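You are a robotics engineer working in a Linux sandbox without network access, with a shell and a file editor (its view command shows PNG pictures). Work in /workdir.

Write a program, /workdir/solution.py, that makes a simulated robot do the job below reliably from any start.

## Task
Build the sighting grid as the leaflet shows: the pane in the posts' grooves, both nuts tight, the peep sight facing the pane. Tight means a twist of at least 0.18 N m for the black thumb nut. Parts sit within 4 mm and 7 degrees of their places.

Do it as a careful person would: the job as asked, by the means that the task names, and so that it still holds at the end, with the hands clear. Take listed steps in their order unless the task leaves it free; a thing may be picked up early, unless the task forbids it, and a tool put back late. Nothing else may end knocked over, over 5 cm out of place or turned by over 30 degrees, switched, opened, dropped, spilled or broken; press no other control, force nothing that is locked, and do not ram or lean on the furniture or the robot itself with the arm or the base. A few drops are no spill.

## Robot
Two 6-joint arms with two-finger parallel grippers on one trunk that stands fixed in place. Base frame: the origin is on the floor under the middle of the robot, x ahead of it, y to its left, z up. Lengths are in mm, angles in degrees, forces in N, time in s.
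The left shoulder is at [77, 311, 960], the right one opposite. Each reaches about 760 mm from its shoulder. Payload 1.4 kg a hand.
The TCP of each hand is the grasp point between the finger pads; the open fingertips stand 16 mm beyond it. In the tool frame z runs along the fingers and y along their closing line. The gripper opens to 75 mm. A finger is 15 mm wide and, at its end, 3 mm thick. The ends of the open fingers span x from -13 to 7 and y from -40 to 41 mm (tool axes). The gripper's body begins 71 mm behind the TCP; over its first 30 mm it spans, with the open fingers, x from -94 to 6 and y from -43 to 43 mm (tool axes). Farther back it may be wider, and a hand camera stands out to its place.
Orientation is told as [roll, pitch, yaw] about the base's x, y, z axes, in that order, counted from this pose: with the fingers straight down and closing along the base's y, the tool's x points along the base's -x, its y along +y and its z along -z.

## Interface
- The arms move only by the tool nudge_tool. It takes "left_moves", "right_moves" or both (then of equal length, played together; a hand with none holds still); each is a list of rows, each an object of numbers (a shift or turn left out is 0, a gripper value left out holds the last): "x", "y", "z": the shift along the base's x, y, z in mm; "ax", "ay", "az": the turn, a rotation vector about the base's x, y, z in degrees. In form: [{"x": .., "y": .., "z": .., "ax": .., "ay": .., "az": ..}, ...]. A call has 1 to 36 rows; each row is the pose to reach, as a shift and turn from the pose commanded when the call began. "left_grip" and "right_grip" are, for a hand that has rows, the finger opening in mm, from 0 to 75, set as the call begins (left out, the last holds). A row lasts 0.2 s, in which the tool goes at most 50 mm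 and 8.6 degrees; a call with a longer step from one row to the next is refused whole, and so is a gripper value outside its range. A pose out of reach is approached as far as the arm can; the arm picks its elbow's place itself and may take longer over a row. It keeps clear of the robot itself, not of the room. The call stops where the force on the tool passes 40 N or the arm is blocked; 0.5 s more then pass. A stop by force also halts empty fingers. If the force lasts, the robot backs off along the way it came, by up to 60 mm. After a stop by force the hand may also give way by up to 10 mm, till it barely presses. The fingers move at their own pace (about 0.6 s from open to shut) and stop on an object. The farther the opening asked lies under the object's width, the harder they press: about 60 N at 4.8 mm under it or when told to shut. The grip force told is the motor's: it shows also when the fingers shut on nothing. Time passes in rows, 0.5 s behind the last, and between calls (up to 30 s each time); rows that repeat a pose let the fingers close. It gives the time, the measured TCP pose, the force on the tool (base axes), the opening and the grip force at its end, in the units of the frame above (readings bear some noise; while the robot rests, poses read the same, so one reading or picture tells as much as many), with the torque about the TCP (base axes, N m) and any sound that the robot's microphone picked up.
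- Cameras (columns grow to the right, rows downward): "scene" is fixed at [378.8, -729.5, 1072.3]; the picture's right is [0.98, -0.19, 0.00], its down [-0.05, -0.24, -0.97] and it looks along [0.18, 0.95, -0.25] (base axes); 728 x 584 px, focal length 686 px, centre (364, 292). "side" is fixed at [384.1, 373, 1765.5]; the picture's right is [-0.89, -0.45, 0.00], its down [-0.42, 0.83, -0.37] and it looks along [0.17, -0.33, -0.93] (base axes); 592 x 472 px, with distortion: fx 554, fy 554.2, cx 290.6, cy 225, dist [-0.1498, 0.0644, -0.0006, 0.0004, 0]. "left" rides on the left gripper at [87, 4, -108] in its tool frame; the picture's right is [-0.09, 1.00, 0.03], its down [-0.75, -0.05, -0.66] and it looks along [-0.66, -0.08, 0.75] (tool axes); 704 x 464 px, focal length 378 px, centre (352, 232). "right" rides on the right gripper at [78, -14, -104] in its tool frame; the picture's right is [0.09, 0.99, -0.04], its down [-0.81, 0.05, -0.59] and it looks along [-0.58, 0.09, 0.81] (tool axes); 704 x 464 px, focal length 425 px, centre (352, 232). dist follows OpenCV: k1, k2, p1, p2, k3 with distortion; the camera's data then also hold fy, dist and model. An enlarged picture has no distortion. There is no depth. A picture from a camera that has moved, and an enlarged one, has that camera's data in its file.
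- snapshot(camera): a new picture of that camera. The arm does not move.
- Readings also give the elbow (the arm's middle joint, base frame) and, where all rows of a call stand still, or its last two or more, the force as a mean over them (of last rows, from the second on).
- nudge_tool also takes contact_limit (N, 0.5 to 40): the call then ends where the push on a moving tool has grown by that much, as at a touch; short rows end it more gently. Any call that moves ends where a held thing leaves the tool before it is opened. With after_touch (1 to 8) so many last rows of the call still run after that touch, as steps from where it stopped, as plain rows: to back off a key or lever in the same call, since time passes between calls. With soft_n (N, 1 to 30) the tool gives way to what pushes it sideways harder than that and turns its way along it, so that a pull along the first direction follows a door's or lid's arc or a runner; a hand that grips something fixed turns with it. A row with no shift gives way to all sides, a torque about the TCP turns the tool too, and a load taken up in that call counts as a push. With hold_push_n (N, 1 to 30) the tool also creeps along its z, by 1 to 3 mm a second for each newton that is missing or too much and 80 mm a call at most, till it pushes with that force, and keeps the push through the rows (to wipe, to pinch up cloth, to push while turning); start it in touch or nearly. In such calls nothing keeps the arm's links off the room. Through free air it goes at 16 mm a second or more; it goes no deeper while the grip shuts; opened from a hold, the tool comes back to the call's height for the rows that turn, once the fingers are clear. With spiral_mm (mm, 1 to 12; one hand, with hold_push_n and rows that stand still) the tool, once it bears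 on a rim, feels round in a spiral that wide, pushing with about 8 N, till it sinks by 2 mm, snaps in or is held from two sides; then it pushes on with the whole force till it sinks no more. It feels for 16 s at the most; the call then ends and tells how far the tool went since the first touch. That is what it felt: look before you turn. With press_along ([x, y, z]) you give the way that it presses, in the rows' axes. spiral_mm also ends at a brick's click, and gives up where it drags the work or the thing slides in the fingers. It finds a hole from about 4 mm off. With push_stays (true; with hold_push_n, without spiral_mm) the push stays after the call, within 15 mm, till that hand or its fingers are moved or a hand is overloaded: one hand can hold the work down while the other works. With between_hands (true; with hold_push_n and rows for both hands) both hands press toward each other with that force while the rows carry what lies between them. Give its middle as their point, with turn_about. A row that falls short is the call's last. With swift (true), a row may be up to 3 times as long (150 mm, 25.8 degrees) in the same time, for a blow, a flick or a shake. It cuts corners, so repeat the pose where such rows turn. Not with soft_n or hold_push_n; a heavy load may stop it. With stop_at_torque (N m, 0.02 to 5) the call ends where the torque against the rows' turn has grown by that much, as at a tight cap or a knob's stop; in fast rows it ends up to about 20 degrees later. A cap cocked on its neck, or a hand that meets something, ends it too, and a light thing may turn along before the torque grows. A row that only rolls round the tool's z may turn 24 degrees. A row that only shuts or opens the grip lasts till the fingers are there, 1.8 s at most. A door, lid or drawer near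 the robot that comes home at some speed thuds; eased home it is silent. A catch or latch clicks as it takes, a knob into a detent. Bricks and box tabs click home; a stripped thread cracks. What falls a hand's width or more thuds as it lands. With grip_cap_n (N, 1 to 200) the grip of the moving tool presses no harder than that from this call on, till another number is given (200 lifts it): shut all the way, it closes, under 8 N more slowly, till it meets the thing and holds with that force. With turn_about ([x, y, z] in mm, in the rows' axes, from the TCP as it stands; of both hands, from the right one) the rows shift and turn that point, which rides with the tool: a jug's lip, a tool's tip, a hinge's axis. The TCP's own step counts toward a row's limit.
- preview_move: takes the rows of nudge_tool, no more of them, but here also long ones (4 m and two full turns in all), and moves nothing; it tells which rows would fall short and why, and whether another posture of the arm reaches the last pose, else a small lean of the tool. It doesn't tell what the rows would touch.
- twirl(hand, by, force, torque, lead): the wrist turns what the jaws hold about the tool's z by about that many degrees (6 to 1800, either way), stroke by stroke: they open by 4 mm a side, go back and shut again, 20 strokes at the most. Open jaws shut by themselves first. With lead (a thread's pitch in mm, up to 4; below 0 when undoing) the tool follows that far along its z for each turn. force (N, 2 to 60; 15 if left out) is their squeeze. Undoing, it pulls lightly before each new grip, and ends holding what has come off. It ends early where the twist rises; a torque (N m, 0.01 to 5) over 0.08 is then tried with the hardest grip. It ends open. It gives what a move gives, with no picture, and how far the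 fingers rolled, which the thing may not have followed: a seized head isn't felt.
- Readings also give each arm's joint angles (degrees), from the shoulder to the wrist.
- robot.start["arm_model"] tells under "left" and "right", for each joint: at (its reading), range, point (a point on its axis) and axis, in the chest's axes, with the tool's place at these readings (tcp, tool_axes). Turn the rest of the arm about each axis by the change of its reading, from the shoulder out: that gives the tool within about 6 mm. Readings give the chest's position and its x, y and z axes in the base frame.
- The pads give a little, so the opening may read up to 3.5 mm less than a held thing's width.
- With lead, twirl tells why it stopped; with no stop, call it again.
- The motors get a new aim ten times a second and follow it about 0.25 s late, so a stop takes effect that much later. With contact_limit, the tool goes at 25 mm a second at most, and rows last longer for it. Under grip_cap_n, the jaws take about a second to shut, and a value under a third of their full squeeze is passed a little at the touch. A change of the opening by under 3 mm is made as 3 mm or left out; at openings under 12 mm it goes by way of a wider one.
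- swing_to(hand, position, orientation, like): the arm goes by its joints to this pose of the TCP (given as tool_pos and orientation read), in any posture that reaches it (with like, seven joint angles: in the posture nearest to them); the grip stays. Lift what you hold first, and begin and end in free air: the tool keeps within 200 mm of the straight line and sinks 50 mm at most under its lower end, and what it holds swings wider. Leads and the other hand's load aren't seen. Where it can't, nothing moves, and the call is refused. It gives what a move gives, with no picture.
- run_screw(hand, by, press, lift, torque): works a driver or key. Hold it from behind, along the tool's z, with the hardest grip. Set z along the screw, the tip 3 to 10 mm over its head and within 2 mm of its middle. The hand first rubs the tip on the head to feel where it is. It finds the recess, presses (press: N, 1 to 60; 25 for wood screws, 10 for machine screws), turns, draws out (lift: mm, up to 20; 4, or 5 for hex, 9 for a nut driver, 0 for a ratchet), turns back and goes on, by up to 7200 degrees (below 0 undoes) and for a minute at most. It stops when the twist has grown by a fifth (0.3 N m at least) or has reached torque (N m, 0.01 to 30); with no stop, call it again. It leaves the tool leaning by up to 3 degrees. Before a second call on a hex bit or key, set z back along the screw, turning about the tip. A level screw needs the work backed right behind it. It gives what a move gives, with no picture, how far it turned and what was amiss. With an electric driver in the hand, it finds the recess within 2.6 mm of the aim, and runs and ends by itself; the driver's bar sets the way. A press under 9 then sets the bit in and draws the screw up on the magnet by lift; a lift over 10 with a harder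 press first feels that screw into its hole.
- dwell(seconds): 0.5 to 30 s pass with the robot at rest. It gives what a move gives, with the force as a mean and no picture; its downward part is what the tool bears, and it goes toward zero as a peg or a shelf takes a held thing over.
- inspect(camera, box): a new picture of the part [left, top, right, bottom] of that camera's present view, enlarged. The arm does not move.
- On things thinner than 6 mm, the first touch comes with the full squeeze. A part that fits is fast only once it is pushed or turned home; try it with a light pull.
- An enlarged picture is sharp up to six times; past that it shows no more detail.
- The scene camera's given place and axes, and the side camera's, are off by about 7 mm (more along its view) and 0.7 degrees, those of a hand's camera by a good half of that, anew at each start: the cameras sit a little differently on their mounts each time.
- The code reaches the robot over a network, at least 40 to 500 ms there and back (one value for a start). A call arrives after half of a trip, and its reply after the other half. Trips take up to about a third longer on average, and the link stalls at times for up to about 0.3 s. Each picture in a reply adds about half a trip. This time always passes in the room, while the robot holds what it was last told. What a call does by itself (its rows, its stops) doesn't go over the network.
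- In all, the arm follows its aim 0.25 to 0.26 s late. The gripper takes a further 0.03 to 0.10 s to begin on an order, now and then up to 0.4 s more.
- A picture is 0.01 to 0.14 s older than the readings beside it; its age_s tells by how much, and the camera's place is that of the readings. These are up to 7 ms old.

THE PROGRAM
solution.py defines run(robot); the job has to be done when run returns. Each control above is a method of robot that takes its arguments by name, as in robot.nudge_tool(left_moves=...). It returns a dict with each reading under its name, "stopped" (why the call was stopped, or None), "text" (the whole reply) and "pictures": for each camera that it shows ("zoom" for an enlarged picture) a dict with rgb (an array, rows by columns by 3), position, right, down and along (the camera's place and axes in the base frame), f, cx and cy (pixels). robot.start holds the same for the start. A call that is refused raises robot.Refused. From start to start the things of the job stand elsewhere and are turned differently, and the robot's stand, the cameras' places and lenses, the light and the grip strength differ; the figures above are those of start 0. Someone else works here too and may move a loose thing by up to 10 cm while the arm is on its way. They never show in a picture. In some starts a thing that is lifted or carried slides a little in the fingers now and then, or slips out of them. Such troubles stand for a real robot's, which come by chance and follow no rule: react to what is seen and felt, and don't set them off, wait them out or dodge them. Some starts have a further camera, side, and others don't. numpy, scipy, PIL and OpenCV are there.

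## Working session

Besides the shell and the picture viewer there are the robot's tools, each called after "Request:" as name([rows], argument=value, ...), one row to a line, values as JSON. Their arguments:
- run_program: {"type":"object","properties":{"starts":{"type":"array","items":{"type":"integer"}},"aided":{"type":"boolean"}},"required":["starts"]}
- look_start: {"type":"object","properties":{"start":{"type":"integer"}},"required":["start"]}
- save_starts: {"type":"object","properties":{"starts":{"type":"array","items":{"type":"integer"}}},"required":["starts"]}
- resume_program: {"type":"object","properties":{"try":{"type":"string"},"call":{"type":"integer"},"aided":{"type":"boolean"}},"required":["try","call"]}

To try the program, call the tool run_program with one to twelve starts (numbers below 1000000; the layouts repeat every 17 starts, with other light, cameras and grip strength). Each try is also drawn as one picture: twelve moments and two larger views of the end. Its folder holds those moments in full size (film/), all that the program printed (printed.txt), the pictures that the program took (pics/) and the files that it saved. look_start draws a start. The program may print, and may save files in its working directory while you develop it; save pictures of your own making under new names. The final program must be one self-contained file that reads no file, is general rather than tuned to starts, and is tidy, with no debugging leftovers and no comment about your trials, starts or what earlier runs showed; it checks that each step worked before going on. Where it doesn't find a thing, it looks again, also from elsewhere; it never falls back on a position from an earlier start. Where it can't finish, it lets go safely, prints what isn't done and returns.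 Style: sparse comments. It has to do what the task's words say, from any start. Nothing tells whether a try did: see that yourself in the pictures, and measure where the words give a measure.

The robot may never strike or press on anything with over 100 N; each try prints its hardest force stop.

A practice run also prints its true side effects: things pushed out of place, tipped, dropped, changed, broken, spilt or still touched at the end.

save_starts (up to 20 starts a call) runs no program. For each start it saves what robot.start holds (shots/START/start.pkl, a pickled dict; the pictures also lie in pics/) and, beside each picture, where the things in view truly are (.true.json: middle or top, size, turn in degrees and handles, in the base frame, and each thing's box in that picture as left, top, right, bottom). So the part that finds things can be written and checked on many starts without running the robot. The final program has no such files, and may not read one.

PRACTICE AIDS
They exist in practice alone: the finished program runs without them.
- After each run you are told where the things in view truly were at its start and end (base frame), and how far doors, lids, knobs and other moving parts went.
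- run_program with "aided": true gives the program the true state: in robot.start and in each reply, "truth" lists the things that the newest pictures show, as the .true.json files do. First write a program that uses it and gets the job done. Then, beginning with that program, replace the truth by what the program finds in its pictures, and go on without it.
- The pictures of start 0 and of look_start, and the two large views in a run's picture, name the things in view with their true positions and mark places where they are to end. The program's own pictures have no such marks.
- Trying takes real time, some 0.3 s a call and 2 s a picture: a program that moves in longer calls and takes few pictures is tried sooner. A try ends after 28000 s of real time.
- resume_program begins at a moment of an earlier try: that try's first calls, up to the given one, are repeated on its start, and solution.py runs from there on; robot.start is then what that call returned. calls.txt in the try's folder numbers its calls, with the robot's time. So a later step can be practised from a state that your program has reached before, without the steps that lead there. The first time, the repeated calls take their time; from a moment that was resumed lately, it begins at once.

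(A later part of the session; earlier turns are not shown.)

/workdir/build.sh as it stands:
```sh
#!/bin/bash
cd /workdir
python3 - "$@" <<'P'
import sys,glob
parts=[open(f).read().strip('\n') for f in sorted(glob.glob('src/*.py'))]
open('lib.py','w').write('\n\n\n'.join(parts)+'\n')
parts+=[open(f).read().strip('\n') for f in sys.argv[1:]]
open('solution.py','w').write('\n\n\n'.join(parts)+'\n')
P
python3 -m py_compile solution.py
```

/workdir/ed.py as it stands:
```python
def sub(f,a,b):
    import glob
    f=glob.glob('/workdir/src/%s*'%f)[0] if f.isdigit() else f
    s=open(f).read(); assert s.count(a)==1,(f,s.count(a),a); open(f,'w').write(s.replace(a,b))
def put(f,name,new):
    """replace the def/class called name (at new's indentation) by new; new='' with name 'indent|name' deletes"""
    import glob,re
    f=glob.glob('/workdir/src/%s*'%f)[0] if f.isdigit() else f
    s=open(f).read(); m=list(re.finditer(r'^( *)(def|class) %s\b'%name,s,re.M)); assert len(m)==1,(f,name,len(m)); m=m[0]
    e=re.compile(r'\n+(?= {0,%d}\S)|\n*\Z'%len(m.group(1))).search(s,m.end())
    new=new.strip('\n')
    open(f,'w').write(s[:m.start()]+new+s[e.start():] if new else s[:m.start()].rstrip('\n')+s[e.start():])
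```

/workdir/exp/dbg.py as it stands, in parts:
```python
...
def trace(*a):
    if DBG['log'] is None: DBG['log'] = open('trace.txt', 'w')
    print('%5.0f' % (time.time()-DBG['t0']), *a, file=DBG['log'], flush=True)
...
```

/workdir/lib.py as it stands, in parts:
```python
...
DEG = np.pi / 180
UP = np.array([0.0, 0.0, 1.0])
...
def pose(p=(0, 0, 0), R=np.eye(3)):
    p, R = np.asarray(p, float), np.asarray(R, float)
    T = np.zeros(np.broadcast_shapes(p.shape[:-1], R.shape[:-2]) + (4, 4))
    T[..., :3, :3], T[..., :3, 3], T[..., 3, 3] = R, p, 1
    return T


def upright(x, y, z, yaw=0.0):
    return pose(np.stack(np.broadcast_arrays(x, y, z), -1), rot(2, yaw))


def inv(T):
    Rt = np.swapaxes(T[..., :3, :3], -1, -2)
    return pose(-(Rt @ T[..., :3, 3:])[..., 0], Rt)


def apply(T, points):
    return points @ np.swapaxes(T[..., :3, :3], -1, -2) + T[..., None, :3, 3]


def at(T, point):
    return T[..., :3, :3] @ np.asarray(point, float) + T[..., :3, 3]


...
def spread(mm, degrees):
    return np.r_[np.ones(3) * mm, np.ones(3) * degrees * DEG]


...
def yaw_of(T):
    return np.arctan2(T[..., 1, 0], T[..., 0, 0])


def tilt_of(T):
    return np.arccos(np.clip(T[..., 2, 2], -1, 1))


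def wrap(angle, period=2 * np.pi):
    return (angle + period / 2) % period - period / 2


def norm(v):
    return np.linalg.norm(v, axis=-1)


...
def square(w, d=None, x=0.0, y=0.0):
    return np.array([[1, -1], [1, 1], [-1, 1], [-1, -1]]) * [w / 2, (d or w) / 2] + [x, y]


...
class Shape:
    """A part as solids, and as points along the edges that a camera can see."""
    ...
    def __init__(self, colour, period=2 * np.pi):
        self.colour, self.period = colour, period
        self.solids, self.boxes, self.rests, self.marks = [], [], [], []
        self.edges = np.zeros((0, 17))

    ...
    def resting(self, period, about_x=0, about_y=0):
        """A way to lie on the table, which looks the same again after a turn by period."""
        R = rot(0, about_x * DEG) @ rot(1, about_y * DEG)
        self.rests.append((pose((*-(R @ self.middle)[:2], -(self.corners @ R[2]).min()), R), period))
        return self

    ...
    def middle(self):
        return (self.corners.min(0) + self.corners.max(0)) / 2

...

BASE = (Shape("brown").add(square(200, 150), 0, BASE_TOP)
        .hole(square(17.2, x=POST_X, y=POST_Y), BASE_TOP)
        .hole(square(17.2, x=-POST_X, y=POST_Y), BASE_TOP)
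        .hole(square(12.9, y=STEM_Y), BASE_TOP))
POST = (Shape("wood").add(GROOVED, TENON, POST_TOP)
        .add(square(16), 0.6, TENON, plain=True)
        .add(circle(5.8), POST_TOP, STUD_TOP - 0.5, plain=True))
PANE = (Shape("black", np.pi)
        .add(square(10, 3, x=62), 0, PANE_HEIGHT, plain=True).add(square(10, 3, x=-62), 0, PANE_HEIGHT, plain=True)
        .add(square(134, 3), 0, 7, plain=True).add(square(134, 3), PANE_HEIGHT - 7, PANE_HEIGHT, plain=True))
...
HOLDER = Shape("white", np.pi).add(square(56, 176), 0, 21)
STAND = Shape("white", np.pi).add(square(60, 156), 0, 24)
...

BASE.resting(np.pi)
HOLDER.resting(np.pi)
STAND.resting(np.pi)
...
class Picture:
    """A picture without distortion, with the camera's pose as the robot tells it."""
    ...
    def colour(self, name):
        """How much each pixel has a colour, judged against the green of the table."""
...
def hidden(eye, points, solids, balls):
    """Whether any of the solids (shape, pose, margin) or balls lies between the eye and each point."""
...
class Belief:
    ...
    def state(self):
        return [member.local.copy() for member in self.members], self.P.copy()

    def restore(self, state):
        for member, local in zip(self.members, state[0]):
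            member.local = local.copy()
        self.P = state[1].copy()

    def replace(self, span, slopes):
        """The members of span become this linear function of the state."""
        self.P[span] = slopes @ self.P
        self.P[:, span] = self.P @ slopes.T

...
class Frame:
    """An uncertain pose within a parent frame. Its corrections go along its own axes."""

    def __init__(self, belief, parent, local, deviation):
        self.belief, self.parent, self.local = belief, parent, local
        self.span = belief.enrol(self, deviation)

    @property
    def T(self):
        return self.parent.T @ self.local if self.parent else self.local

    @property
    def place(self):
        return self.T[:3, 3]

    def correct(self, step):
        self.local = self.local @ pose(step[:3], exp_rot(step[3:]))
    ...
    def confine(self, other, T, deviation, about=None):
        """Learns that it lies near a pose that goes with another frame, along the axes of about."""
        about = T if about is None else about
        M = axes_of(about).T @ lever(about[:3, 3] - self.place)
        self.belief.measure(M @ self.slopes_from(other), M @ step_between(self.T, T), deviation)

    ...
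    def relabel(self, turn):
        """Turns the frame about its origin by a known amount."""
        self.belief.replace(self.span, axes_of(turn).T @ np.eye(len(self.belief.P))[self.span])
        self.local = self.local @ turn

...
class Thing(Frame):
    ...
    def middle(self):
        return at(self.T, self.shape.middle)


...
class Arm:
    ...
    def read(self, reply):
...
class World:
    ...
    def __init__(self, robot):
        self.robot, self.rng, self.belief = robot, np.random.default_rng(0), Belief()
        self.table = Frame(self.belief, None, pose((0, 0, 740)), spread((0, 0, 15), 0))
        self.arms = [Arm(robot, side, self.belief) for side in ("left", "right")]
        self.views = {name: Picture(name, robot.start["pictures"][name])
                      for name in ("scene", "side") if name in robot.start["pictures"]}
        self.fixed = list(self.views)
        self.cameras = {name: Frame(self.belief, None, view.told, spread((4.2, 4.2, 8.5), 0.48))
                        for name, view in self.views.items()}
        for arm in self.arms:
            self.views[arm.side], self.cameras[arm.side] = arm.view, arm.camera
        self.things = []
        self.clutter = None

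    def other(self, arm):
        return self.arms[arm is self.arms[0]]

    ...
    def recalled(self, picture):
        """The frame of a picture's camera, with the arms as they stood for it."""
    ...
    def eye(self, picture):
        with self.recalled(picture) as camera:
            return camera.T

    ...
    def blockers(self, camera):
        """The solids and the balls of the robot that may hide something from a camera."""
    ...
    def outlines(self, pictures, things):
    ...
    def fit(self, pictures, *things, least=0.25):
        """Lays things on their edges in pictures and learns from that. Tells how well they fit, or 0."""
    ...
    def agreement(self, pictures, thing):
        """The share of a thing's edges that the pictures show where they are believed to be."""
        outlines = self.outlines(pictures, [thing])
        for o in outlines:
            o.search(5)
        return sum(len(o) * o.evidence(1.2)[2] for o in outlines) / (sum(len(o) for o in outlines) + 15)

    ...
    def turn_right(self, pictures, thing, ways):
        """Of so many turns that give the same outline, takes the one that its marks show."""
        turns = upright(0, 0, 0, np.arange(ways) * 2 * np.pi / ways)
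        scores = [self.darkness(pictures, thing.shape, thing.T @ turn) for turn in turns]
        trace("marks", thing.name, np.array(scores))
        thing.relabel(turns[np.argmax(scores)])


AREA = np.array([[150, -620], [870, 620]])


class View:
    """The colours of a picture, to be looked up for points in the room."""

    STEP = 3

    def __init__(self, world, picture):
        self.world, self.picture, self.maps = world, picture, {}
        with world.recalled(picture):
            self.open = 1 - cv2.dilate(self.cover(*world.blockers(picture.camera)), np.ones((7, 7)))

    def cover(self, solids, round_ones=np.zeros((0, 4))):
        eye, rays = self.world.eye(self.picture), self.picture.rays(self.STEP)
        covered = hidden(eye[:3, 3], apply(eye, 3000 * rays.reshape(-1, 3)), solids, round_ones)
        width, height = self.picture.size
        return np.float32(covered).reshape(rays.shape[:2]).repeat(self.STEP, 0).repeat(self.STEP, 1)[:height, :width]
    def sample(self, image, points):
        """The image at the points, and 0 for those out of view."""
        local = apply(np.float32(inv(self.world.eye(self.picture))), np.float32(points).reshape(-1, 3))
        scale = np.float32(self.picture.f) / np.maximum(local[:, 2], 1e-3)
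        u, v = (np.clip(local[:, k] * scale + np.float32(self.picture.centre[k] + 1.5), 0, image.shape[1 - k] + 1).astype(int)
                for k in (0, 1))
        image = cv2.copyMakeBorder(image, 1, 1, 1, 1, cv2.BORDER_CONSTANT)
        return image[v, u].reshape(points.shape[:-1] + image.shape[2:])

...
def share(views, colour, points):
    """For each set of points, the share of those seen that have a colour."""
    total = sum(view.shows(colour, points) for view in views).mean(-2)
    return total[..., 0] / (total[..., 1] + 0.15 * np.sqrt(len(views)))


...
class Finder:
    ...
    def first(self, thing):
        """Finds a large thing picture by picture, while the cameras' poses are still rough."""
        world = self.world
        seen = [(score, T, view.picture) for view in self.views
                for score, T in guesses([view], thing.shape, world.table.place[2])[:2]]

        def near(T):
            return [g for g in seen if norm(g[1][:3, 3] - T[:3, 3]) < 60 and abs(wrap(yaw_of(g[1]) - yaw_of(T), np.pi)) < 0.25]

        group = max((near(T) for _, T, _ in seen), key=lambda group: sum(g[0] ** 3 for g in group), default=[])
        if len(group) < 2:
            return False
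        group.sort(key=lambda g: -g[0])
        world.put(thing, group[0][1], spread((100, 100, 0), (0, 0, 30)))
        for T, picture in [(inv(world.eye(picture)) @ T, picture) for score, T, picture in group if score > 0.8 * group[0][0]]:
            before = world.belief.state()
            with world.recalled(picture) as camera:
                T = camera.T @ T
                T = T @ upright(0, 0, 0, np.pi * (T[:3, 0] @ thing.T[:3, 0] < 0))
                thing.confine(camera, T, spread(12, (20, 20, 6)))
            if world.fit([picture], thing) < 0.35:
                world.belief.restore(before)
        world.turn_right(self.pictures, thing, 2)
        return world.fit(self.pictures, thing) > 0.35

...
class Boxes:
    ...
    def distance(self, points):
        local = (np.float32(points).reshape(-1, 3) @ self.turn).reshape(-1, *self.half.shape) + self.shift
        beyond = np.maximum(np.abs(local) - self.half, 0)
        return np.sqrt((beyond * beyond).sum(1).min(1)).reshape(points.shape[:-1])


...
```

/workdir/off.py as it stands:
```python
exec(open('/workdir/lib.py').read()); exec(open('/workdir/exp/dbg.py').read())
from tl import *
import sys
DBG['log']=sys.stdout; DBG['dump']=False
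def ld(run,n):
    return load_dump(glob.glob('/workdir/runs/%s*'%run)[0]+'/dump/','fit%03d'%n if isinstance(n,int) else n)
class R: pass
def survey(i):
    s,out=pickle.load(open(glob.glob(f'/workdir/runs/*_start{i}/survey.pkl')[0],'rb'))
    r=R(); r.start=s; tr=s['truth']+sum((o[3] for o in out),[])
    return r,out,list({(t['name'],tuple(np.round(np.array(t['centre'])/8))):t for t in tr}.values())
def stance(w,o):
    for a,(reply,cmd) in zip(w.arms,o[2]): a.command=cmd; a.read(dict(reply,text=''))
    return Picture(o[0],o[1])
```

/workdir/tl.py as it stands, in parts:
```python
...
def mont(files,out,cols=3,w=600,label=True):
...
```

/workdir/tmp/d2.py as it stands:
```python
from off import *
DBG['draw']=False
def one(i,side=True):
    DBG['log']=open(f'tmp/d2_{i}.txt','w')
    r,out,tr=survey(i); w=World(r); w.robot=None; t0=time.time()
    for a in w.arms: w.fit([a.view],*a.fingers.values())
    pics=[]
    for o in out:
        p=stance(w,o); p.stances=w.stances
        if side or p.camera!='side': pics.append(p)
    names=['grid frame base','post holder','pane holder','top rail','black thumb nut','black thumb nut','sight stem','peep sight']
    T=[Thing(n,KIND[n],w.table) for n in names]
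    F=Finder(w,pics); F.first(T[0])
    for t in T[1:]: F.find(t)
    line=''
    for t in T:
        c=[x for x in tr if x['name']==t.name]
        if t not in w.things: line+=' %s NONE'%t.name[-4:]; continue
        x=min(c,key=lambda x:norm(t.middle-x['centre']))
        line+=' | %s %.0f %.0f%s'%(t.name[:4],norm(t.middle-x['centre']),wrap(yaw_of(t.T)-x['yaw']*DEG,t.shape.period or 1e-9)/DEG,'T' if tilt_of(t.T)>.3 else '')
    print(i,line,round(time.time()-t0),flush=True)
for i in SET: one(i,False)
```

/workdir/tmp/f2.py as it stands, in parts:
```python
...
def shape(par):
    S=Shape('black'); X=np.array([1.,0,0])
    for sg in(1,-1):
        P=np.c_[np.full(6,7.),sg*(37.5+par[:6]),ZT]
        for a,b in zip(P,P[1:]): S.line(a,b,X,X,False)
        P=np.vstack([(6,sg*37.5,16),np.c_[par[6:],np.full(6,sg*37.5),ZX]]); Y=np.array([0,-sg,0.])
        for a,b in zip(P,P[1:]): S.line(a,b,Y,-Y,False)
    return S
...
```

```bash
cd /workdir && for i in 9 12; do echo == $i; head -16 tmp/d2_$i.txt | cut -c1-220; done; for i in 1 5 6 7; do echo == $i; grep "guess p.* holder" tmp/d2_$i.txt; done; for i in 0 3 5; do grep "guess sight" tmp/d2_$i.txt; echo; done; grep "guess peep" tmp/d2_14.txt; grep -h marks tmp/d2_*
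```

```text
== 9
   89   fit 209 inger le:96/0.57 le:95/0.68 [ 0.  0.  0. -0. -0.  0.]
   89   fit 210 inger ri:87/0.59 ri:91/0.59 [ 0.  0.  0.  0. -0.  0.]
   91   fit 211  base le:124/0.36 [ 1.1 -0.2 -6.9  0.  -0.   4. ]
   91   fit 212  base ri:158/0.00 [0. 0. 0. 0. 0. 0.]
   91   fit 213  base ri:138/0.30 [ -2.7 -14.7 -10.5  -0.   -0.    0.3]
   91   fit 214  base ri:173/0.26 [ -5.1 -13.5  -7.7  -0.    0.    0.1]
   91   fit 215  base ri:188/0.31 [-10.2 -12.2  -6.2   0.   -0.    0. ]
   91 marks grid frame base [-0.69 -1.68]
   92   fit 216  base sc:132/0.36 le:158/0.05 le:145/0.11 le:126/0.33 le:199/0.03 le:83/0.05 le:45/0.03 ri:213/0.05 ri:136/0.05 ri:155/0.26 ri:83/0.01 ri:116/0.01 ri:110/0.02 [ 10.   -0.9 -10.9  -0.    0.    0.4]
   93   fit 217 older sc:68/0.02 le:78/0.10 le:100/0.15 le:62/0.05 le:25/0.01 ri:47/0.00 ri:99/0.03 ri:98/0.01 ri:92/0.01 [0. 0. 0. 0. 0. 0.]
   93 guess post holder [ 508. -262.  733.] 0 0.31 0.06
   93   fit 218 older sc:37/0.03 le:53/0.00 le:45/0.03 le:50/0.00 ri:83/0.00 [0. 0. 0. 0. 0. 0.]
   93 guess post holder [ 150. -463.  733.] 0 0.3 0.02
   94   fit 219 older le:15/0.04 le:61/0.11 le:83/0.09 le:62/0.27 ri:61/0.07 ri:63/0.30 ri:81/0.33 ri:60/0.34 [-0.7 -0.8  0.3  0.  -0.  -2.1]
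   94 guess post holder [788. 354. 733.] 0 0.3 0.23
   94   fit 220 older sc:74/0.03 le:14/0.17 le:81/0.03 le:58/0.03 ri:68/0.05 ri:59/0.09 ri:23/0.05 ri:23/0.11 [0. 0. 0. 0. 0. 0.]
== 12
  133   fit 293 inger le:98/0.47 le:93/0.64 [ 0.  0.  0.  0.  0. -0.]
  133   fit 294 inger ri:95/0.69 ri:102/0.59 [ 0.  0.  0. -0.  0. -0.]
  134   fit 295  base ri:184/0.58 [ 6.9 20.8  5.1  0.  -0.  -1. ]
  134   fit 296  base ri:138/0.60 [-3.6  1.1  0.9  0.   0.   0.2]
  134   fit 297  base ri:139/0.61 [ 0.9  0.7 -1.8 -0.   0.  -0.6]
  134   fit 298  base ri:199/0.55 [ 0.5  1.4 -2.   0.  -0.  -0.1]
  134 marks grid frame base [-0.94  5.08]
  135   fit 299  base sc:51/0.10 le:199/0.70 le:191/0.72 le:178/0.10 le:167/0.60 le:73/0.31 le:25/0.45 ri:148/0.77 ri:174/0.72 ri:192/0.65 ri:121/0.86 ri:135/0.54 ri:42/0.15 [-3.3 -2.   2.4 -0.   0.  -0.2]
  136   fit 300 older sc:90/0.00 le:60/0.02 le:68/0.05 le:106/0.43 le:93/0.55 le:106/0.37 le:59/0.09 ri:106/0.32 ri:95/0.10 ri:76/0.37 ri:83/0.22 ri:42/0.40 [ 3.6 -0.6  0.8 -0.  -0.  -5.5]
  136 guess post holder [366. 119. 756.] 0 0.61 0.3
  136   fit 301 older le:90/0.61 le:95/0.63 le:42/0.42 le:61/0.55 ri:38/0.76 ri:99/0.62 ri:106/0.70 ri:122/0.54 ri:51/0.62 [ 1.8 -6.5  1.1 -0.  -0.   3.7]
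  136 guess post holder [ 409. -234.  756.] 0 0.39 0.68
  137   fit 302 older sc:119/0.01 le:80/0.13 le:60/0.09 le:130/0.05 le:114/0.05 ri:49/0.09 ri:79/0.11 ri:16/0.61 [  6.1   6.6   0.2   0.   -0.  -11.1]
  137 guess post holder [571. 439. 755.] 0 0.38 0.09
  138   fit 303 older sc:85/0.59 le:61/0.46 le:66/0.67 le:97/0.24 le:91/0.67 le:98/0.59 le:54/0.64 ri:101/0.71 ri:88/0.70 ri:67/0.77 ri:78/0.51 ri:43/0.71 [-4.7 -4.2  1.3  0.  -0.   0.8]
  138 guess pane holder [361. 132. 759.] 0 0.6 0.65
== 1
    4 guess post holder [ 455. -186.  746.] 0 0.66 0.3
    4 guess post holder [658. 140. 746.] 0 0.5 0.17
    5 guess post holder [605. 387. 745.] 0 0.49 0.22
    5 guess post holder [ 567. -418.  746.] 0 0.43 0.19
    5 guess post holder [588.  89. 745.] 0 0.4 0.09
    6 guess pane holder [648. 135. 747.] 0 0.48 0.16
    7 guess pane holder [600.  93. 747.] 0 0.45 0.19
    7 guess pane holder [ 258. -404.  747.] 0 0.45 0.06
    7 guess pane holder [ 574. -411.  747.] 0 0.44 0.21
    7 guess pane holder [434. 160. 747.] 0 0.4 0.2
    7 guess pane holder [594. 376. 747.] 0 0.39 0.07
== 5
   49 guess post holder [ 576. -230.  753.] 0 0.57 0.33
   49 guess post holder [807.  49. 752.] 0 0.48 0.23
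   49 guess post holder [757. 327. 753.] 0 0.48 0.21
   50 guess post holder [739.  -6. 752.] 0 0.44 0.23
   50 guess post holder [ 542. -206.  753.] 0 0.44 0.08
   50 guess post holder [744.  52. 753.] 0 0.42 0.05
   50 guess post holder [ 464. -620.  753.] 0 0.41 0.09
   51 guess pane holder [797.  47. 755.] 0 0.49 0.23
   51 guess pane holder [750.  52. 755.] 0 0.46 0.08
   51 guess pane holder [744.   7. 755.] 0 0.42 0.21
   51 guess pane holder [726. 328. 755.] 0 0.42 0.09
   51 guess pane holder [815. 356. 755.] 0 0.41 0.13
   52 guess pane holder [756. 323. 755.] 0 0.4 0.19
== 6
   71 guess post holder [547. 182. 749.] 0 0.48 0.34
   71 guess post holder [777. 153. 747.] 0 0.32 0.08
   71 guess post holder [ 721. -396.  747.] 0 0.32 0.08
   71 guess post holder [743. -69. 747.] 0 0.32 0.16
   71 guess post holder [ 777. -369.  748.] 0 0.31 0.18
   71 guess post holder [587. 175. 747.] 0 0.3 0.12
   71 guess post holder [ 473. -615.  747.] 0 0.3 0.13
   72 guess pane holder [ 723. -407.  751.] 0 0.35 0.27
   73 guess pane holder [778. 160. 751.] 0 0.33 0.24
   73 guess pane holder [ 750. -363.  751.] 0 0.3 0.11
   73 guess pane holder [774.  16. 751.] 0 0.29 0.09
   73 guess pane holder [726. -68. 751.] 0 0.28 0.08
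== 7
   71 guess post holder [ 378. -141.  749.] 0 0.61 0.34
   71 guess post holder [649. 106. 747.] 0 0.48 0.24
   72 guess post holder [598. 108. 747.] 0 0.41 0.05
   72 guess post holder [360. 210. 747.] 0 0.4 0.09
   72 guess post holder [ 374. -183.  747.] 0 0.38 0.1
   73 guess pane holder [618. 112. 750.] 0 0.45 0.08
   73 guess pane holder [364. 232. 751.] 0 0.41 0.23
   74 guess pane holder [ 340. -204.  750.] 0 0.39 0.22
   74 guess pane holder [ 380. -176.  751.] 0 0.38 0.27
   74 guess pane holder [582.  76. 750.] 0 0.36 0.09
   74 guess pane holder [618.  76. 750.] 0 0.36 0.09
   19 guess sight stem [462. -64. 764.] 0 0.68 0.07
   19 guess sight stem [458.  72. 764.] 0 0.65 0.09
   20 guess sight stem [462. -12. 764.] 0 0.61 0.04
   20 guess sight stem [458.  32. 764.] 0 0.6 0.09
   20 guess sight stem [462. -40. 764.] 0 0.6 0.07
   20 guess sight stem [470.  52. 764.] 0 0.42 0.04
   20 guess sight stem [470.  12. 764.] 0 0.42 0.05

   42 guess sight stem [222.  88. 771.] 0 0.63 0.11
   42 guess sight stem [ 338. -630.  754.] 90 0.54 0.32
   42 guess sight stem [214. 172. 771.] 0 0.53 0.04
   43 guess sight stem [ 407. -320.  754.] 90 0.49 0.12
   43 guess sight stem [ 389. -240.  771.] 0 0.47 0.12
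   43 guess sight stem [ 332. -583.  771.] 0 0.47 0.24
   43 guess sight stem [365. 366. 770.] 0 0.46 0.25

   65 guess sight stem [406. 295. 753.] 90 0.75 0.21
   65 guess sight stem [402. 296. 770.] 0 0.75 0.14
   65 guess sight stem [366.  40. 770.] 0 0.69 0.1
   65 guess sight stem [354. -40. 770.] 0 0.66 0.06
   65 guess sight stem [290. 166. 770.] 0 0.65 0.45
   65 guess sight stem [358.  -4. 770.] 0 0.65 0.07
   65 guess sight stem [294. 172. 753.] 90 0.63 0.14

  171 guess peep sight [469. 231. 768.] 0 0.66 0.29
  171 guess peep sight [478. 233. 754.] 97 0.56 0.22
  172 guess peep sight [474. 220. 759.] 80 0.56 0.3
  172 guess peep sight [465. 244. 759.] 80 0.49 0.22
  172 guess peep sight [457. 223. 754.] 97 0.48 0.2
  172 guess peep sight [367. 284. 754.] 97 0.44 0.18
  172 guess peep sight [365. 283. 759.] 80 0.41 0.2
    2 marks grid frame base [-1.61 10.89]
    2 marks grid frame base [-2.01  8.39]
  113 marks grid frame base [-1.54 11.29]
  114 marks grid frame base [-1.54 12.25]
  134 marks grid frame base [-0.94  5.08]
  138 marks grid frame base [-1.66 10.7 ]
  154 marks grid frame base [-1.78  9.11]
  159 marks grid frame base [-1.52 11.64]
  174 marks grid frame base [ 3.17 -1.86]
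   25 marks grid frame base [-1.75  9.69]
   24 marks grid frame base [-2.01  3.49]
   48 marks grid frame base [-1.6  10.42]
   47 marks grid frame base [ 9.75 -1.75]
   68 marks grid frame base [-1.54  5.82]
   69 marks grid frame base [-1.47 10.16]
   91 marks grid frame base [-1.59  8.38]
   91 marks grid frame base [-0.69 -1.68]
```

```bash
cd /workdir && python3 - <<'E'
from off import *
ims=[]
C={'green':(0,110,0),'white':(255,255,255),'black':(255,0,0),'wood':(0,200,255),'brown':(0,0,255),'brass':(255,0,255)}
for i,k in ((9,8),(9,3),(6,5),(3,2),(0,2),(14,0)):
    r,out,tr=survey(i); p=Picture(out[k][0],out[k][1]); im=np.zeros(p.rgb.shape)
    for n,c in C.items(): m=p.colour(n)[...,None]; im=im*(1-m)+m*c
    ims+=[p.rgb[:464,:,::-1].copy(),np.uint8(im)[:464]]
mont(ims,'tmp/a.png',4,480)
E
```

```text
(no output)
```

View /workdir/tmp/a.png

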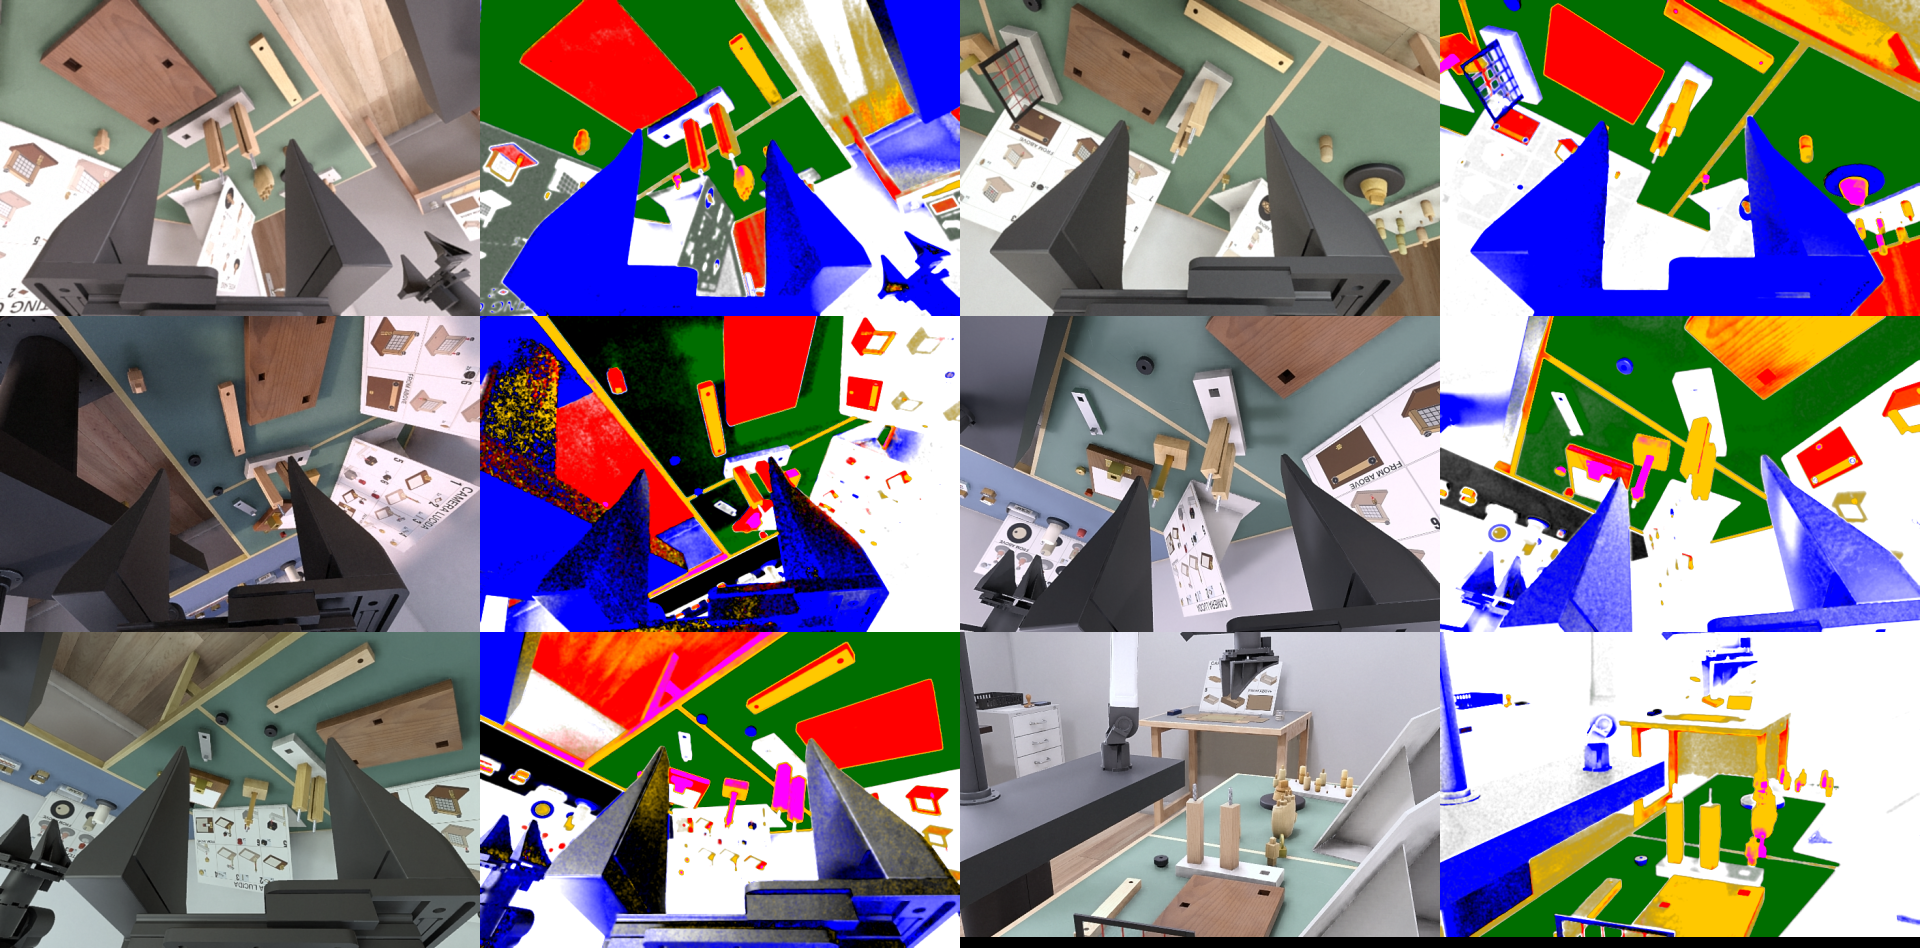

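```bash
cd /workdir && python3 - <<'E'
from ed import *
put('30','colour','')
sub('25','Shape("brown")','Shape("wood")')
sub('20','''self.solids, self.boxes, self.rests, self.marks = [], [], [], []''','''self.solids, self.boxes, self.rests, self.marks, self.berths = [], [], [], [], []''')
sub('25','''BASE.resting(np.pi)
''','''HOLDER.berths = [(POST, pose((0, y, 5))) for y in (-62, 0, 62)]
STAND.berths = [(PANE, upright(0, 0, 4, np.pi / 2))]

BASE.resting(np.pi)
''')
sub('60','spread((0, 0, 15), 0))','spread((10, 10, 15), (0, 0, 1)))')
E
cat > src/65_search.py <<'E'
AREA = np.array([[150, -620], [870, 620]])


def ground(area, step, z):
    return np.mgrid[area[0][0]:area[1][0]:step, area[0][1]:area[1][1]:step, z:z + 0.5][..., 0].transpose(1, 2, 0)


class View:
    """The colours of a picture, judged against the green of the table, to be looked up for points in the room."""

    STEP = 3

    def __init__(self, world, picture):
        self.world, self.picture, self.eye, self.maps = world, picture, world.eye(picture), {}
        with world.recalled(picture):
            solids, round_ones = world.blockers(picture.camera)
        solids += [(thing.shape, thing.T, 1.0) for thing in world.things if thing.shape not in (BASE, HOLDER, STAND)]
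        self.open = 1 - cv2.dilate(self.cover(solids, round_ones), np.ones((7, 7)))
        r, g, b = cv2.split(np.log(cv2.GaussianBlur(np.float32(picture.rgb), (0, 0), 1) + 6))
        tones = np.dstack([r - g, g - b, g, self.open])
        table = self.sample(tones, ground([[280, -620], [620, 620]], 8, world.table.place[2]))
        table = table[table[..., 3] > 0] if table[..., 3].sum() > 100 else tones.reshape(-1, 4)
        self.tones = np.float16(tones - np.median(table[table[:, 0] <= np.percentile(table[:, 0], 45)], 0))[..., :3]
        self.glare = picture.rgb.min(2) > 225

    def cover(self, solids, round_ones=np.zeros((0, 4))):
        rays = self.picture.rays(self.STEP)
        covered = hidden(self.eye[:3, 3], apply(self.eye, 3000 * rays.reshape(-1, 3)), solids, round_ones)
        width, height = self.picture.size
        return np.float32(covered).reshape(rays.shape[:2]).repeat(self.STEP, 0).repeat(self.STEP, 1)[:height, :width]

    def sample(self, image, points):
        """The image at the points, and 0 for those out of view."""
        local = apply(np.float32(inv(self.eye)), np.float32(points).reshape(-1, 3))
        scale = np.float32(self.picture.f) / np.maximum(local[:, 2], 1e-3)
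        u, v = (np.clip(local[:, k] * scale + np.float32(self.picture.centre[k] + 0.5), 0, image.shape[1 - k] - 1).astype(int)
                for k in (0, 1))
        image[[0, -1]] = image[:, [0, -1]] = 0
        return image[v, u].reshape(points.shape[:-1] + image.shape[2:])

    def colour(self, name):
        red, yellow, light = cv2.split(np.float32(self.tones))
        margins = {"green": (0.11 - red, 0.25 - yellow, (light + 1.5) / 4, 0.5 - self.glare),
                   "white": (red - 0.11, 0.04 - yellow, yellow + 0.25, (light + 0.5) / 4),
                   "black": (red - 0.08, -0.06 - yellow, (-0.1 - light) / 4),
                   "wood": (red - 0.16, yellow + 0.3 * red - 0.1, red + 0.3 - yellow),
                   "brass": (red - 0.05, yellow - 0.2, yellow - 0.8 * red)}[name]
        return np.clip(0.5 + np.min(margins, 0) / 0.08, 0, 1)

    def shows(self, colour, points):
        """For each point, how much it shows a colour and whether it is seen at all, both from 0 to 10."""
        if colour not in self.maps:
            self.maps[colour] = np.uint8(np.dstack([self.colour(colour) * self.open, self.open]) * 10 + 0.5)
        return self.sample(self.maps[colour], points)


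def share(views, colour, points):
    """For each set of points, the share of those seen that have a colour."""
    total = sum(view.shows(colour, points) for view in views).mean(-2)
    return total[..., 0] / (total[..., 1] + 1.2 * np.sqrt(len(views)))


def suits(views, shape, T):
    """How well the colours in and round a part suit poses that differ only by a shift."""
    low, high = (extreme(shape.corners @ T[0, :3, :3].T, axis=0) for extreme in (np.min, np.max))
    score = share(views, shape.colour, apply(T, shape.core))
    good = score > 0.25
    level = np.sort(np.argsort(np.abs(T[0, 2, :3]))[:2])
    corners = square(*np.ptp(shape.corners, axis=0)[level] + 8 + 0.7 * min(high[2] - low[2], 30)) @ np.eye(3)[level]
    around = apply(T[good], shape.middle + np.linspace(corners, np.roll(corners, 1, 0), 7)[1:].reshape(-1, 3))
    score[good] = (score[good] - 0.7 * share(views, shape.colour, around)) * (0.5 + 0.7 * share(views, "green", around))
    for part, berth in shape.berths:
        score[good] += share(views, part.colour, apply(T[good] @ berth, part.core)) / len(shape.berths)
    return score * good


def guesses(views, shape, floor, area=AREA, taken=None):
    """Places on the table whose colours suit a part, each as a list of (score, pose); the best come first."""
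    step = np.clip(np.sort(np.ptp(shape.corners, axis=0))[1] / 5, 4, 14)
    spots = ground(area, step, floor).reshape(-1, 3)
    if taken:
        spots = spots[taken.distance(spots + 10 * UP) > 5]
    likely = share(views, shape.colour, spots[:, None] + np.outer((8, 18), UP))
    spots = spots[np.argsort(-likely)[:np.clip((likely > 0.2).sum(), 1, 3000)]]
    turns = np.array([upright(0, 0, 0, yaw) @ rest for rest, period in shape.rests
                      for yaw in np.arange(0, period or 0.1, min(1.3 * step / shape.radius, np.pi / 8))])
    scores = np.stack([suits(views, shape, pose(spots) @ turn) for turn in turns], 1)
    places = []
    while scores.max() > 0.2 and len(places) < 6:
        near = np.flatnonzero(norm(spots - spots[scores.max(1).argmax()]) < max(22, 0.5 * shape.radius))
        poses = [(scores[i, k], pose(spots[i]) @ turns[k]) for k, i in enumerate(near[scores[near].argmax(0)])]
        places.append(sorted(poses, key=lambda guess: -guess[0]))
        scores[near] = 0
    return places


class Finder:
    """Finds things in a set of wide pictures."""

    def __init__(self, world, pictures):
        self.world, self.pictures = world, pictures

    def views(self):
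        return [View(self.world, picture) for picture in self.pictures]

    def register(self):
        """Fits the cameras' poses to all things that are known."""
        world = self.world
        for picture in sorted(self.pictures, key=lambda p: -sum(map(len, world.outlines([p], world.things)))):
            with world.recalled(picture):
                world.fit([picture], *world.things, least=0.3)
        world.fit(self.pictures, *world.things)

    def first(self, thing):
        """Finds a large thing picture by picture, while the cameras' poses are still rough."""
        world, start = self.world, self.world.belief.state()
        seen = [(*place[0], view) for view in self.views() for place in guesses([view], thing.shape, world.table.place[2])[:2]]
        seen.sort(key=lambda guess: -guess[0])

        def near(T):
            return [i for i, (_, B, _) in enumerate(seen)
                    if norm(B[:3, 3] - T[:3, 3]) < 110 and abs(wrap(yaw_of(B) - yaw_of(T), np.pi)) < 0.3]

        while seen:
            group = max((near(T) for _, T, _ in seen), key=lambda group: sum(seen[i][0] ** 3 for i in group))
            world.put(thing, seen[group[0]][1], spread((100, 100, 0), (0, 0, 30)))
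            for _, T, view in (seen[i] for i in group[:8]):
                before = world.belief.state()
                with world.recalled(view.picture) as camera:
                    T = camera.T @ inv(view.eye) @ T
                    thing.confine(camera, T @ upright(0, 0, 0, np.pi * (T[:3, 0] @ thing.T[:3, 0] < 0)), spread(15, (20, 20, 8)))
                    if world.fit([view.picture], thing) < 0.4:
                        world.belief.restore(before)
            if world.turn_right(self.pictures, thing, 2) > 1:
                self.register()
                return True
            world.belief.restore(start)
            seen = [guess for i, guess in enumerate(seen) if i not in group]
        return False

    def places(self, thing, area=AREA):
        """Where on the table a thing may be."""
        world = self.world
        world.forget(thing)
        taken = Boxes([(other.T, *box) for other in world.things for box in other.shape.boxes])
        return guesses(self.views(), thing.shape, world.table.place[2], area, taken)

    def find(self, thing, area=AREA):
        """Looks for a large thing that lies on the table."""
        deviation = spread((6, 6, 0), (0, 0, 5))
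        return any(self.world.choose(self.pictures, thing, [T for _, T in place[:3]], deviation, 0.38)
                   for place in self.places(thing, area))

    def berth(self, thing, host):
        """Looks for a part that stands in its holder."""
        world = self.world
        world.forget(thing)
        views = self.views()
        poses = [host.T @ berth for _, berth in host.shape.berths]
        T = max(poses, key=lambda T: share(views, thing.shape.colour, apply(T, thing.shape.core)))
        return world.choose(self.pictures, thing, [T], spread((1.2, 1.2, 0.5), (2, 2, 8 if thing.shape is POST else 1)), 0.2, host)
E
python3 - <<'E'
from ed import *
sub('60','''        thing.relabel(turns[np.argmax(scores)])
''','''        thing.relabel(turns[np.argmax(scores)])
        return max(scores)

    def choose(self, pictures, thing, poses, deviation, least, parent=None):
        """Tries a thing at each pose and leaves it at the best, or forgets it if none agrees well enough."""
        before, best = self.belief.state(), (least, None)
        for T in poses:
            self.put(thing, T, deviation, parent)
            self.fit(pictures, thing)
            score = self.agreement(pictures, thing)
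            trace("guess", thing.name, thing.middle.round(), int(tilt_of(T) / DEG), int(yaw_of(thing.T) / DEG), round(score, 2))
            if score > best[0]:
                best = score, self.belief.state()
            self.belief.restore(before)
        if best[1]:
            self.belief.restore(best[1])
        else:
            self.forget(thing)
        return thing in self.things
''')
sub('60','''    @property
    def stances''','''    def forget(self, thing):
        self.things = [other for other in self.things if other is not thing]

    @property
    def stances''')
s=open('tmp/d2.py').read(); a=s.index('    names='); b=s.index("    line=''")
open('tmp/d2.py','w').write(s[:a]+'''    names=['grid frame base','post holder','pane holder','top rail','grooved post','grooved post','grid pane','black thumb nut','black thumb nut','sight stem','peep sight']
    T=[Thing(n,KIND[n],w.table) for n in names]; st=w.belief.state()
    F=Finder(w,pics); F.first(T[0])
    for t in T[1:4]: F.find(t)
    F.berth(T[4],T[1]); F.berth(T[5],T[1]); F.berth(T[6],T[2])
    for t in T[4:6]: w.turn_right(pics,t,4)
    P=[(t,inv(w.table.T)@t.T) for t in w.things]; w.belief.restore(st)
    for t,L in P: w.put(t,w.table.T@L,spread((1.5,1.5,0),(0,0,.7)) if t.parent is w.table else spread((1,1,.5),(1,1,2)),t.parent)
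    F.register(); small=''
    x=[x for x in tr if x['name']==T[0].name][0]; M=upright(*x['centre'],x['yaw']*DEG)@inv(upright(*T[0].middle,yaw_of(T[0].T)))
    for t in T[8:]:
        c=np.array([x['centre'] for x in tr if x['name']==t.name])
        small+=' /'+' '.join(('*' if norm(at(M@p[0][1],t.shape.middle)-c).min()<25 else '')+'%d'%(100*p[0][0]) for p in F.places(t)[:4])
    T=T[:7]; print('gauge',(T[0].middle-x['centre']).round(),int(yaw_of(M)/DEG),small,end=' ')
    for t in T: t.local=t.local if t.parent is not w.table else inv(w.table.T)@M@t.T
'''+s[b:].replace("' | %s %.0f %.0f%s'%(t.name[:4],","'|%.0f %.0f%s'%("))
E
./build.sh; export OMP_NUM_THREADS=1 OPENBLAS_NUM_THREADS=1; (echo "SET=range(0,17,2)"; cat tmp/d2.py) | python3 - & (echo "SET=range(1,17,2)"; cat tmp/d2.py) | python3 - ; wait
```

```text
gauge [ 3.  2. -3.] 0  /*99 *88 38 34 /78 *70 61 58 /*94 75 62 57 0 |0 0|1 -0|0 -0|1 0|1 2|1 -0|1 0 35
gauge [-1.  9. -1.] 0  /*102 *85 57 56 /*89 82 80 80 /*96 *54 52 50 1 |0 0|1 -0|2 -0 rail NONE|0 0|1 -1|2 -0 35
gauge [-6. -2. -2.] 0  /*84 *83 48 41 /80 *69 60 60 /*71 *54 52 39 2 |0 0|1 -0|0 -0|1 -0|1 -0|1 -0|0 0 32
gauge [-1.  2. -2.] 0  /*92 *81 34 20 /81 79 74 71 /*86 78 *76 59 3 |0 0|2 -0|1 -0 rail NONE|2 -0|2 0|2 -0 34
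gauge [ 2.  2. -1.] 0  /*102 *71 51 49 /*99 75 63 56 /*101 83 *60 *53 4 |0 0|1 -0|1 0|1 -0|0 0|1 -0|1 -0 33
gauge [ 5. -1. -2.] 0  /*104 *90 52 51 /80 69 *68 62 /*76 *47 44 42 5 |0 0|1 0|1 0|1 0|1 0|2 1|1 0 33
gauge [ 3.  2. -2.] 0  /*104 *61 54 53 /76 72 62 60 /*98 74 69 *65 7 |0 0|1 -0|1 0|1 1|1 -0|1 0|2 1 32
gauge [ 7. -0. -2.] 0  /*81 *68 /*90 62 56 51 /*71 53 52 50 6 |0 0 lder NONE|1 1|1 1 post NONE post NONE|1 1 36
gauge [-11.  -7.  -0.] 0  /*100 *85 55 54 /80 *79 68 66 /*55 *50 47 *34 9 |0 0|1 -0|1 0|1 0|1 0|1 -0|1 -0 36
gauge [ 4. -9.  0.] 0  /*104 *99 46 31 /85 80 76 70 /*84 *75 *58 *56 8 |0 0|1 0|2 0 rail NONE|1 1|1 1|1 0 37
gauge [-3. -3. -1.] 0  /*108 *104 54 51 /80 *75 73 69 /*76 60 53 52 10 |0 0|1 -1|1 -0|1 -1|1 -0|1 -1|3 3 34
gauge [ 3. -2. -5.] 0  /*93 *84 53 52 /79 78 74 *71 /*91 75 64 55 11 |0 0|1 0 lder NONE rail NONE|2 -0|1 1 pane NONE 39
gauge [-4. 10. -1.] 0  /*105 *102 56 49 /*90 80 69 69 /*65 52 52 *44 12 |0 0|2 -0|0 -1|1 -0|2 -1|2 1|1 -1 32
gauge [ 1.  0. -3.] 0  /*92 *90 52 51 /83 *81 75 75 /*84 80 69 *67 13 |0 0|2 0|1 -1 rail NONE|2 -0|2 0|1 -1 36
gauge [-4. -1. -0.] 0  /*103 *100 56 56 /84 *82 63 58 /*77 67 63 58 14 |0 0|2 0|1 0|1 -0|2 1|2 0|2 0 33
gauge [ 1.  2. -3.] 0  /*103 *99 61 40 /*100 81 70 61 /*87 74 *72 67 15 |0 0|1 -0|1 -0|1 -0|1 0|2 0|1 -1 34
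gauge [-4. -1. -7.] 0  /*95 *81 51 48 /*79 79 58 58 /*98 77 *69 53 16 |0 -0|1 -0|1 -0|1 -0|1 -0|1 1|1 -0 34
```

```bash
cd /workdir && for i in 1 3 8 11; do grep -B1 "guess top" tmp/d2_$i.txt | head -4 | cut -c1-230; done; grep -B1 "guess post h" tmp/d2_6.txt | head -6| cut -c1-230; grep -B1 "guess pane h" tmp/d2_11.txt | head -4| cut -c1-230; grep -h "marks groo" tmp/d2_* | awk '{$1=$2=$3=$4="";printf "%s",$0}'; echo; grep -h "guess grid pane\|guess grooved" tmp/d2_* | awk '{printf "%s ",$NF}'
```

```text
   20   fit 31  rail sc:56/0.04 le:60/0.07 le:71/0.09 le:71/0.02 le:59/0.05 ri:63/0.53 ri:148/0.02 ri:60/0.26 [-4.8 -6.2 -0.2  0.  -0.  -2.3]
   20 guess top rail [256. -70. 748.] 90 90 0.13
   20   fit 32  rail sc:74/0.06 le:60/0.00 le:68/0.01 le:77/0.05 le:59/0.01 ri:68/0.00 ri:148/0.01 ri:61/0.02 [0. 0. 0. 0. 0. 0.]
   20 guess top rail [260. -63. 748.] 90 88 0.06
   54   fit 96  rail sc:58/0.14 le:71/0.03 le:159/0.06 le:90/0.04 le:21/0.21 ri:60/0.57 ri:72/0.36 ri:28/0.20 ri:60/0.17 [ 4.6 -8.9  0.   0.   0.  -1. ]
   54 guess top rail [222. 134. 757.] 90 95 0.19
   54   fit 97  rail sc:58/0.32 le:65/0.04 le:159/0.13 le:91/0.06 le:25/0.11 ri:63/0.12 ri:73/0.36 ri:29/0.25 ri:60/0.38 [ 3.7  0.1  0.6 -0.  -0.   3. ]
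   54 guess top rail [221. 144. 758.] 90 95 0.21
  156   fit 248  rail sc:60/0.08 le:90/0.07 le:79/0.29 le:101/0.20 le:58/0.36 le:59/0.31 ri:76/0.08 ri:100/0.16 ri:113/0.24 ri:98/0.19 ri:69/0.14 [ 2.7 -1.1 -0.6  0.  -0.  -0.5]
  156 guess top rail [345. -98. 752.] 90 91 0.23
  156   fit 249  rail sc:60/0.08 le:90/0.05 le:80/0.18 le:101/0.17 le:58/0.32 le:59/0.29 ri:76/0.04 ri:100/0.21 ri:113/0.33 ri:83/0.20 ri:69/0.14 [ 2.8 -0.9  0.1  0.  -0.  -4.3]
  156 guess top rail [345. -98. 753.] 90 91 0.24
  193   fit 345  rail sc:59/0.10 le:127/0.09 le:63/0.41 le:76/0.40 ri:67/0.22 ri:61/0.08 ri:61/0.06 ri:62/0.32 [ 4.2  2.8  0.5 -0.  -0.   0.6]
  193 guess top rail [341. 242. 751.] 90 104 0.23
  193   fit 346  rail sc:58/0.12 le:128/0.06 le:59/0.04 le:15/0.91 le:76/0.37 ri:68/0.18 ri:62/0.12 ri:69/0.08 ri:62/0.39 [-1.3  2.4  0.1  0.   0.  -3.2]
  193 guess top rail [336. 241. 750.] 90 105 0.21
  107   fit 174 older sc:138/0.30 le:74/0.01 le:69/0.47 le:78/0.42 le:88/0.45 le:79/0.47 ri:77/0.28 ri:78/0.39 ri:37/0.43 ri:76/0.15 ri:53/0.19 [ 6.2 -1.3  1.8 -0.  -0.   4.4]
  107 guess post holder [548. 185. 751.] 0 85 0.36
  107   fit 175 older sc:138/0.30 le:76/0.01 le:69/0.18 le:77/0.20 le:88/0.16 le:79/0.45 ri:77/0.26 ri:78/0.38 ri:38/0.39 ri:76/0.17 ri:52/0.11 [ 7.2 -2.   0.8 -0.  -0.  -4.5]
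  107 guess post holder [549. 184. 750.] 0 85 0.29
  107   fit 176 older sc:138/0.28 le:76/0.01 le:69/0.15 le:76/0.21 le:87/0.15 le:79/0.45 ri:77/0.25 ri:77/0.36 ri:38/0.34 ri:77/0.18 ri:51/0.09 [ 6.7  8.   0.8  0.  -0.  13.4]
  107 guess post holder [549. 183. 750.] 0 85 0.29
  182   fit 327 older sc:57/0.05 le:59/0.03 le:58/0.06 le:54/0.01 ri:58/0.01 ri:68/0.01 [0. 0. 0. 0. 0. 0.]
  182 guess pane holder [ 282. -452.  750.] 0 10 0.05
  182   fit 328 older sc:57/0.01 le:59/0.03 le:58/0.03 le:52/0.03 ri:59/0.00 ri:68/0.02 [0. 0. 0. 0. 0. 0.]
  182 guess pane holder [ 282. -452.  750.] 0 0 0.03
    [-2.72 -5.28 7.05 0. ]    [-2.77 13.83 -1.31 0. ]    [-1.02 8.94 -3.21 -0.35]    [-0.87 -3.79 -3.14 0. ]    [-3.65 -2.57 6.19 0. ]    [-2.05 -2.77 6.4 0. ]    [-1.33 -5.14 10.86 0. ]    [10.53 -4. -2.74 0. ]    [-2.81 11.51 -0.81 0. ]    [-2.71 -1.37 2.73 -1.86]    [-0.85 13.69 -3.56 0. ]    [-0.87 10.92 -3.5 0. ]    [11.06 -2.81 -2.58 -0.78]    [ 9.57 -3.62 -2.75 -0.45]    [-1.27 -3.44 -2.51 0. ]    [-1.33 -2.23 -1.8 0. ]    [ 6.03 -3.14 -1.29 0. ]    [-2.48 -4.13 9.6 0. ]    [-3.72 -2.59 9.6 -1.23]    [-3.13 17.91 -1.35 0. ]    [-2.09 -3.77 21.95 -0.45]    [10.43 -3.87 -3.06 -0.22]    [ 7.96 -4.36 -2.95 0. ]    [-1.9 -5.49 17.34 0. ]    [-1.66 16.81 -3.26 0. ]    [-1.56 12.79 -3.22 0. ]    [-0.9 -0.17 0. 0. ]    [-0.9 -0.17 0. 0. ]    [ 2.39 -2.31 -2.03 -0.3 ]    [ 2.96 -2.87 -2.13 -0.92]    [-1.28 -2.45 -2.05 -0.2 ]    [ 6.37 -2.24 -1.76 -0.47]    [-2.64 13.09 -2.69 0. ]    [-2.59 -4.19 10.16 0. ]
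0.54 0.41 0.49 0.57 0.54 0.49 0.44 0.54 0.57 0.56 0.63 0.0 0.54 0.53 0.51 0.51 0.55 0.51 0.71 0.68 0.48 0.42 0.5 0.47 0.66 0.55 0.49 0.56 0.54 0.49 0.58 0.69 0.55 0.64 0.52 0.45 0.52 0.48 0.49 0.0 0.0 0.47 0.59 0.5 0.4 0.56 0.7 0.49 0.48 0.52 0.46 
```

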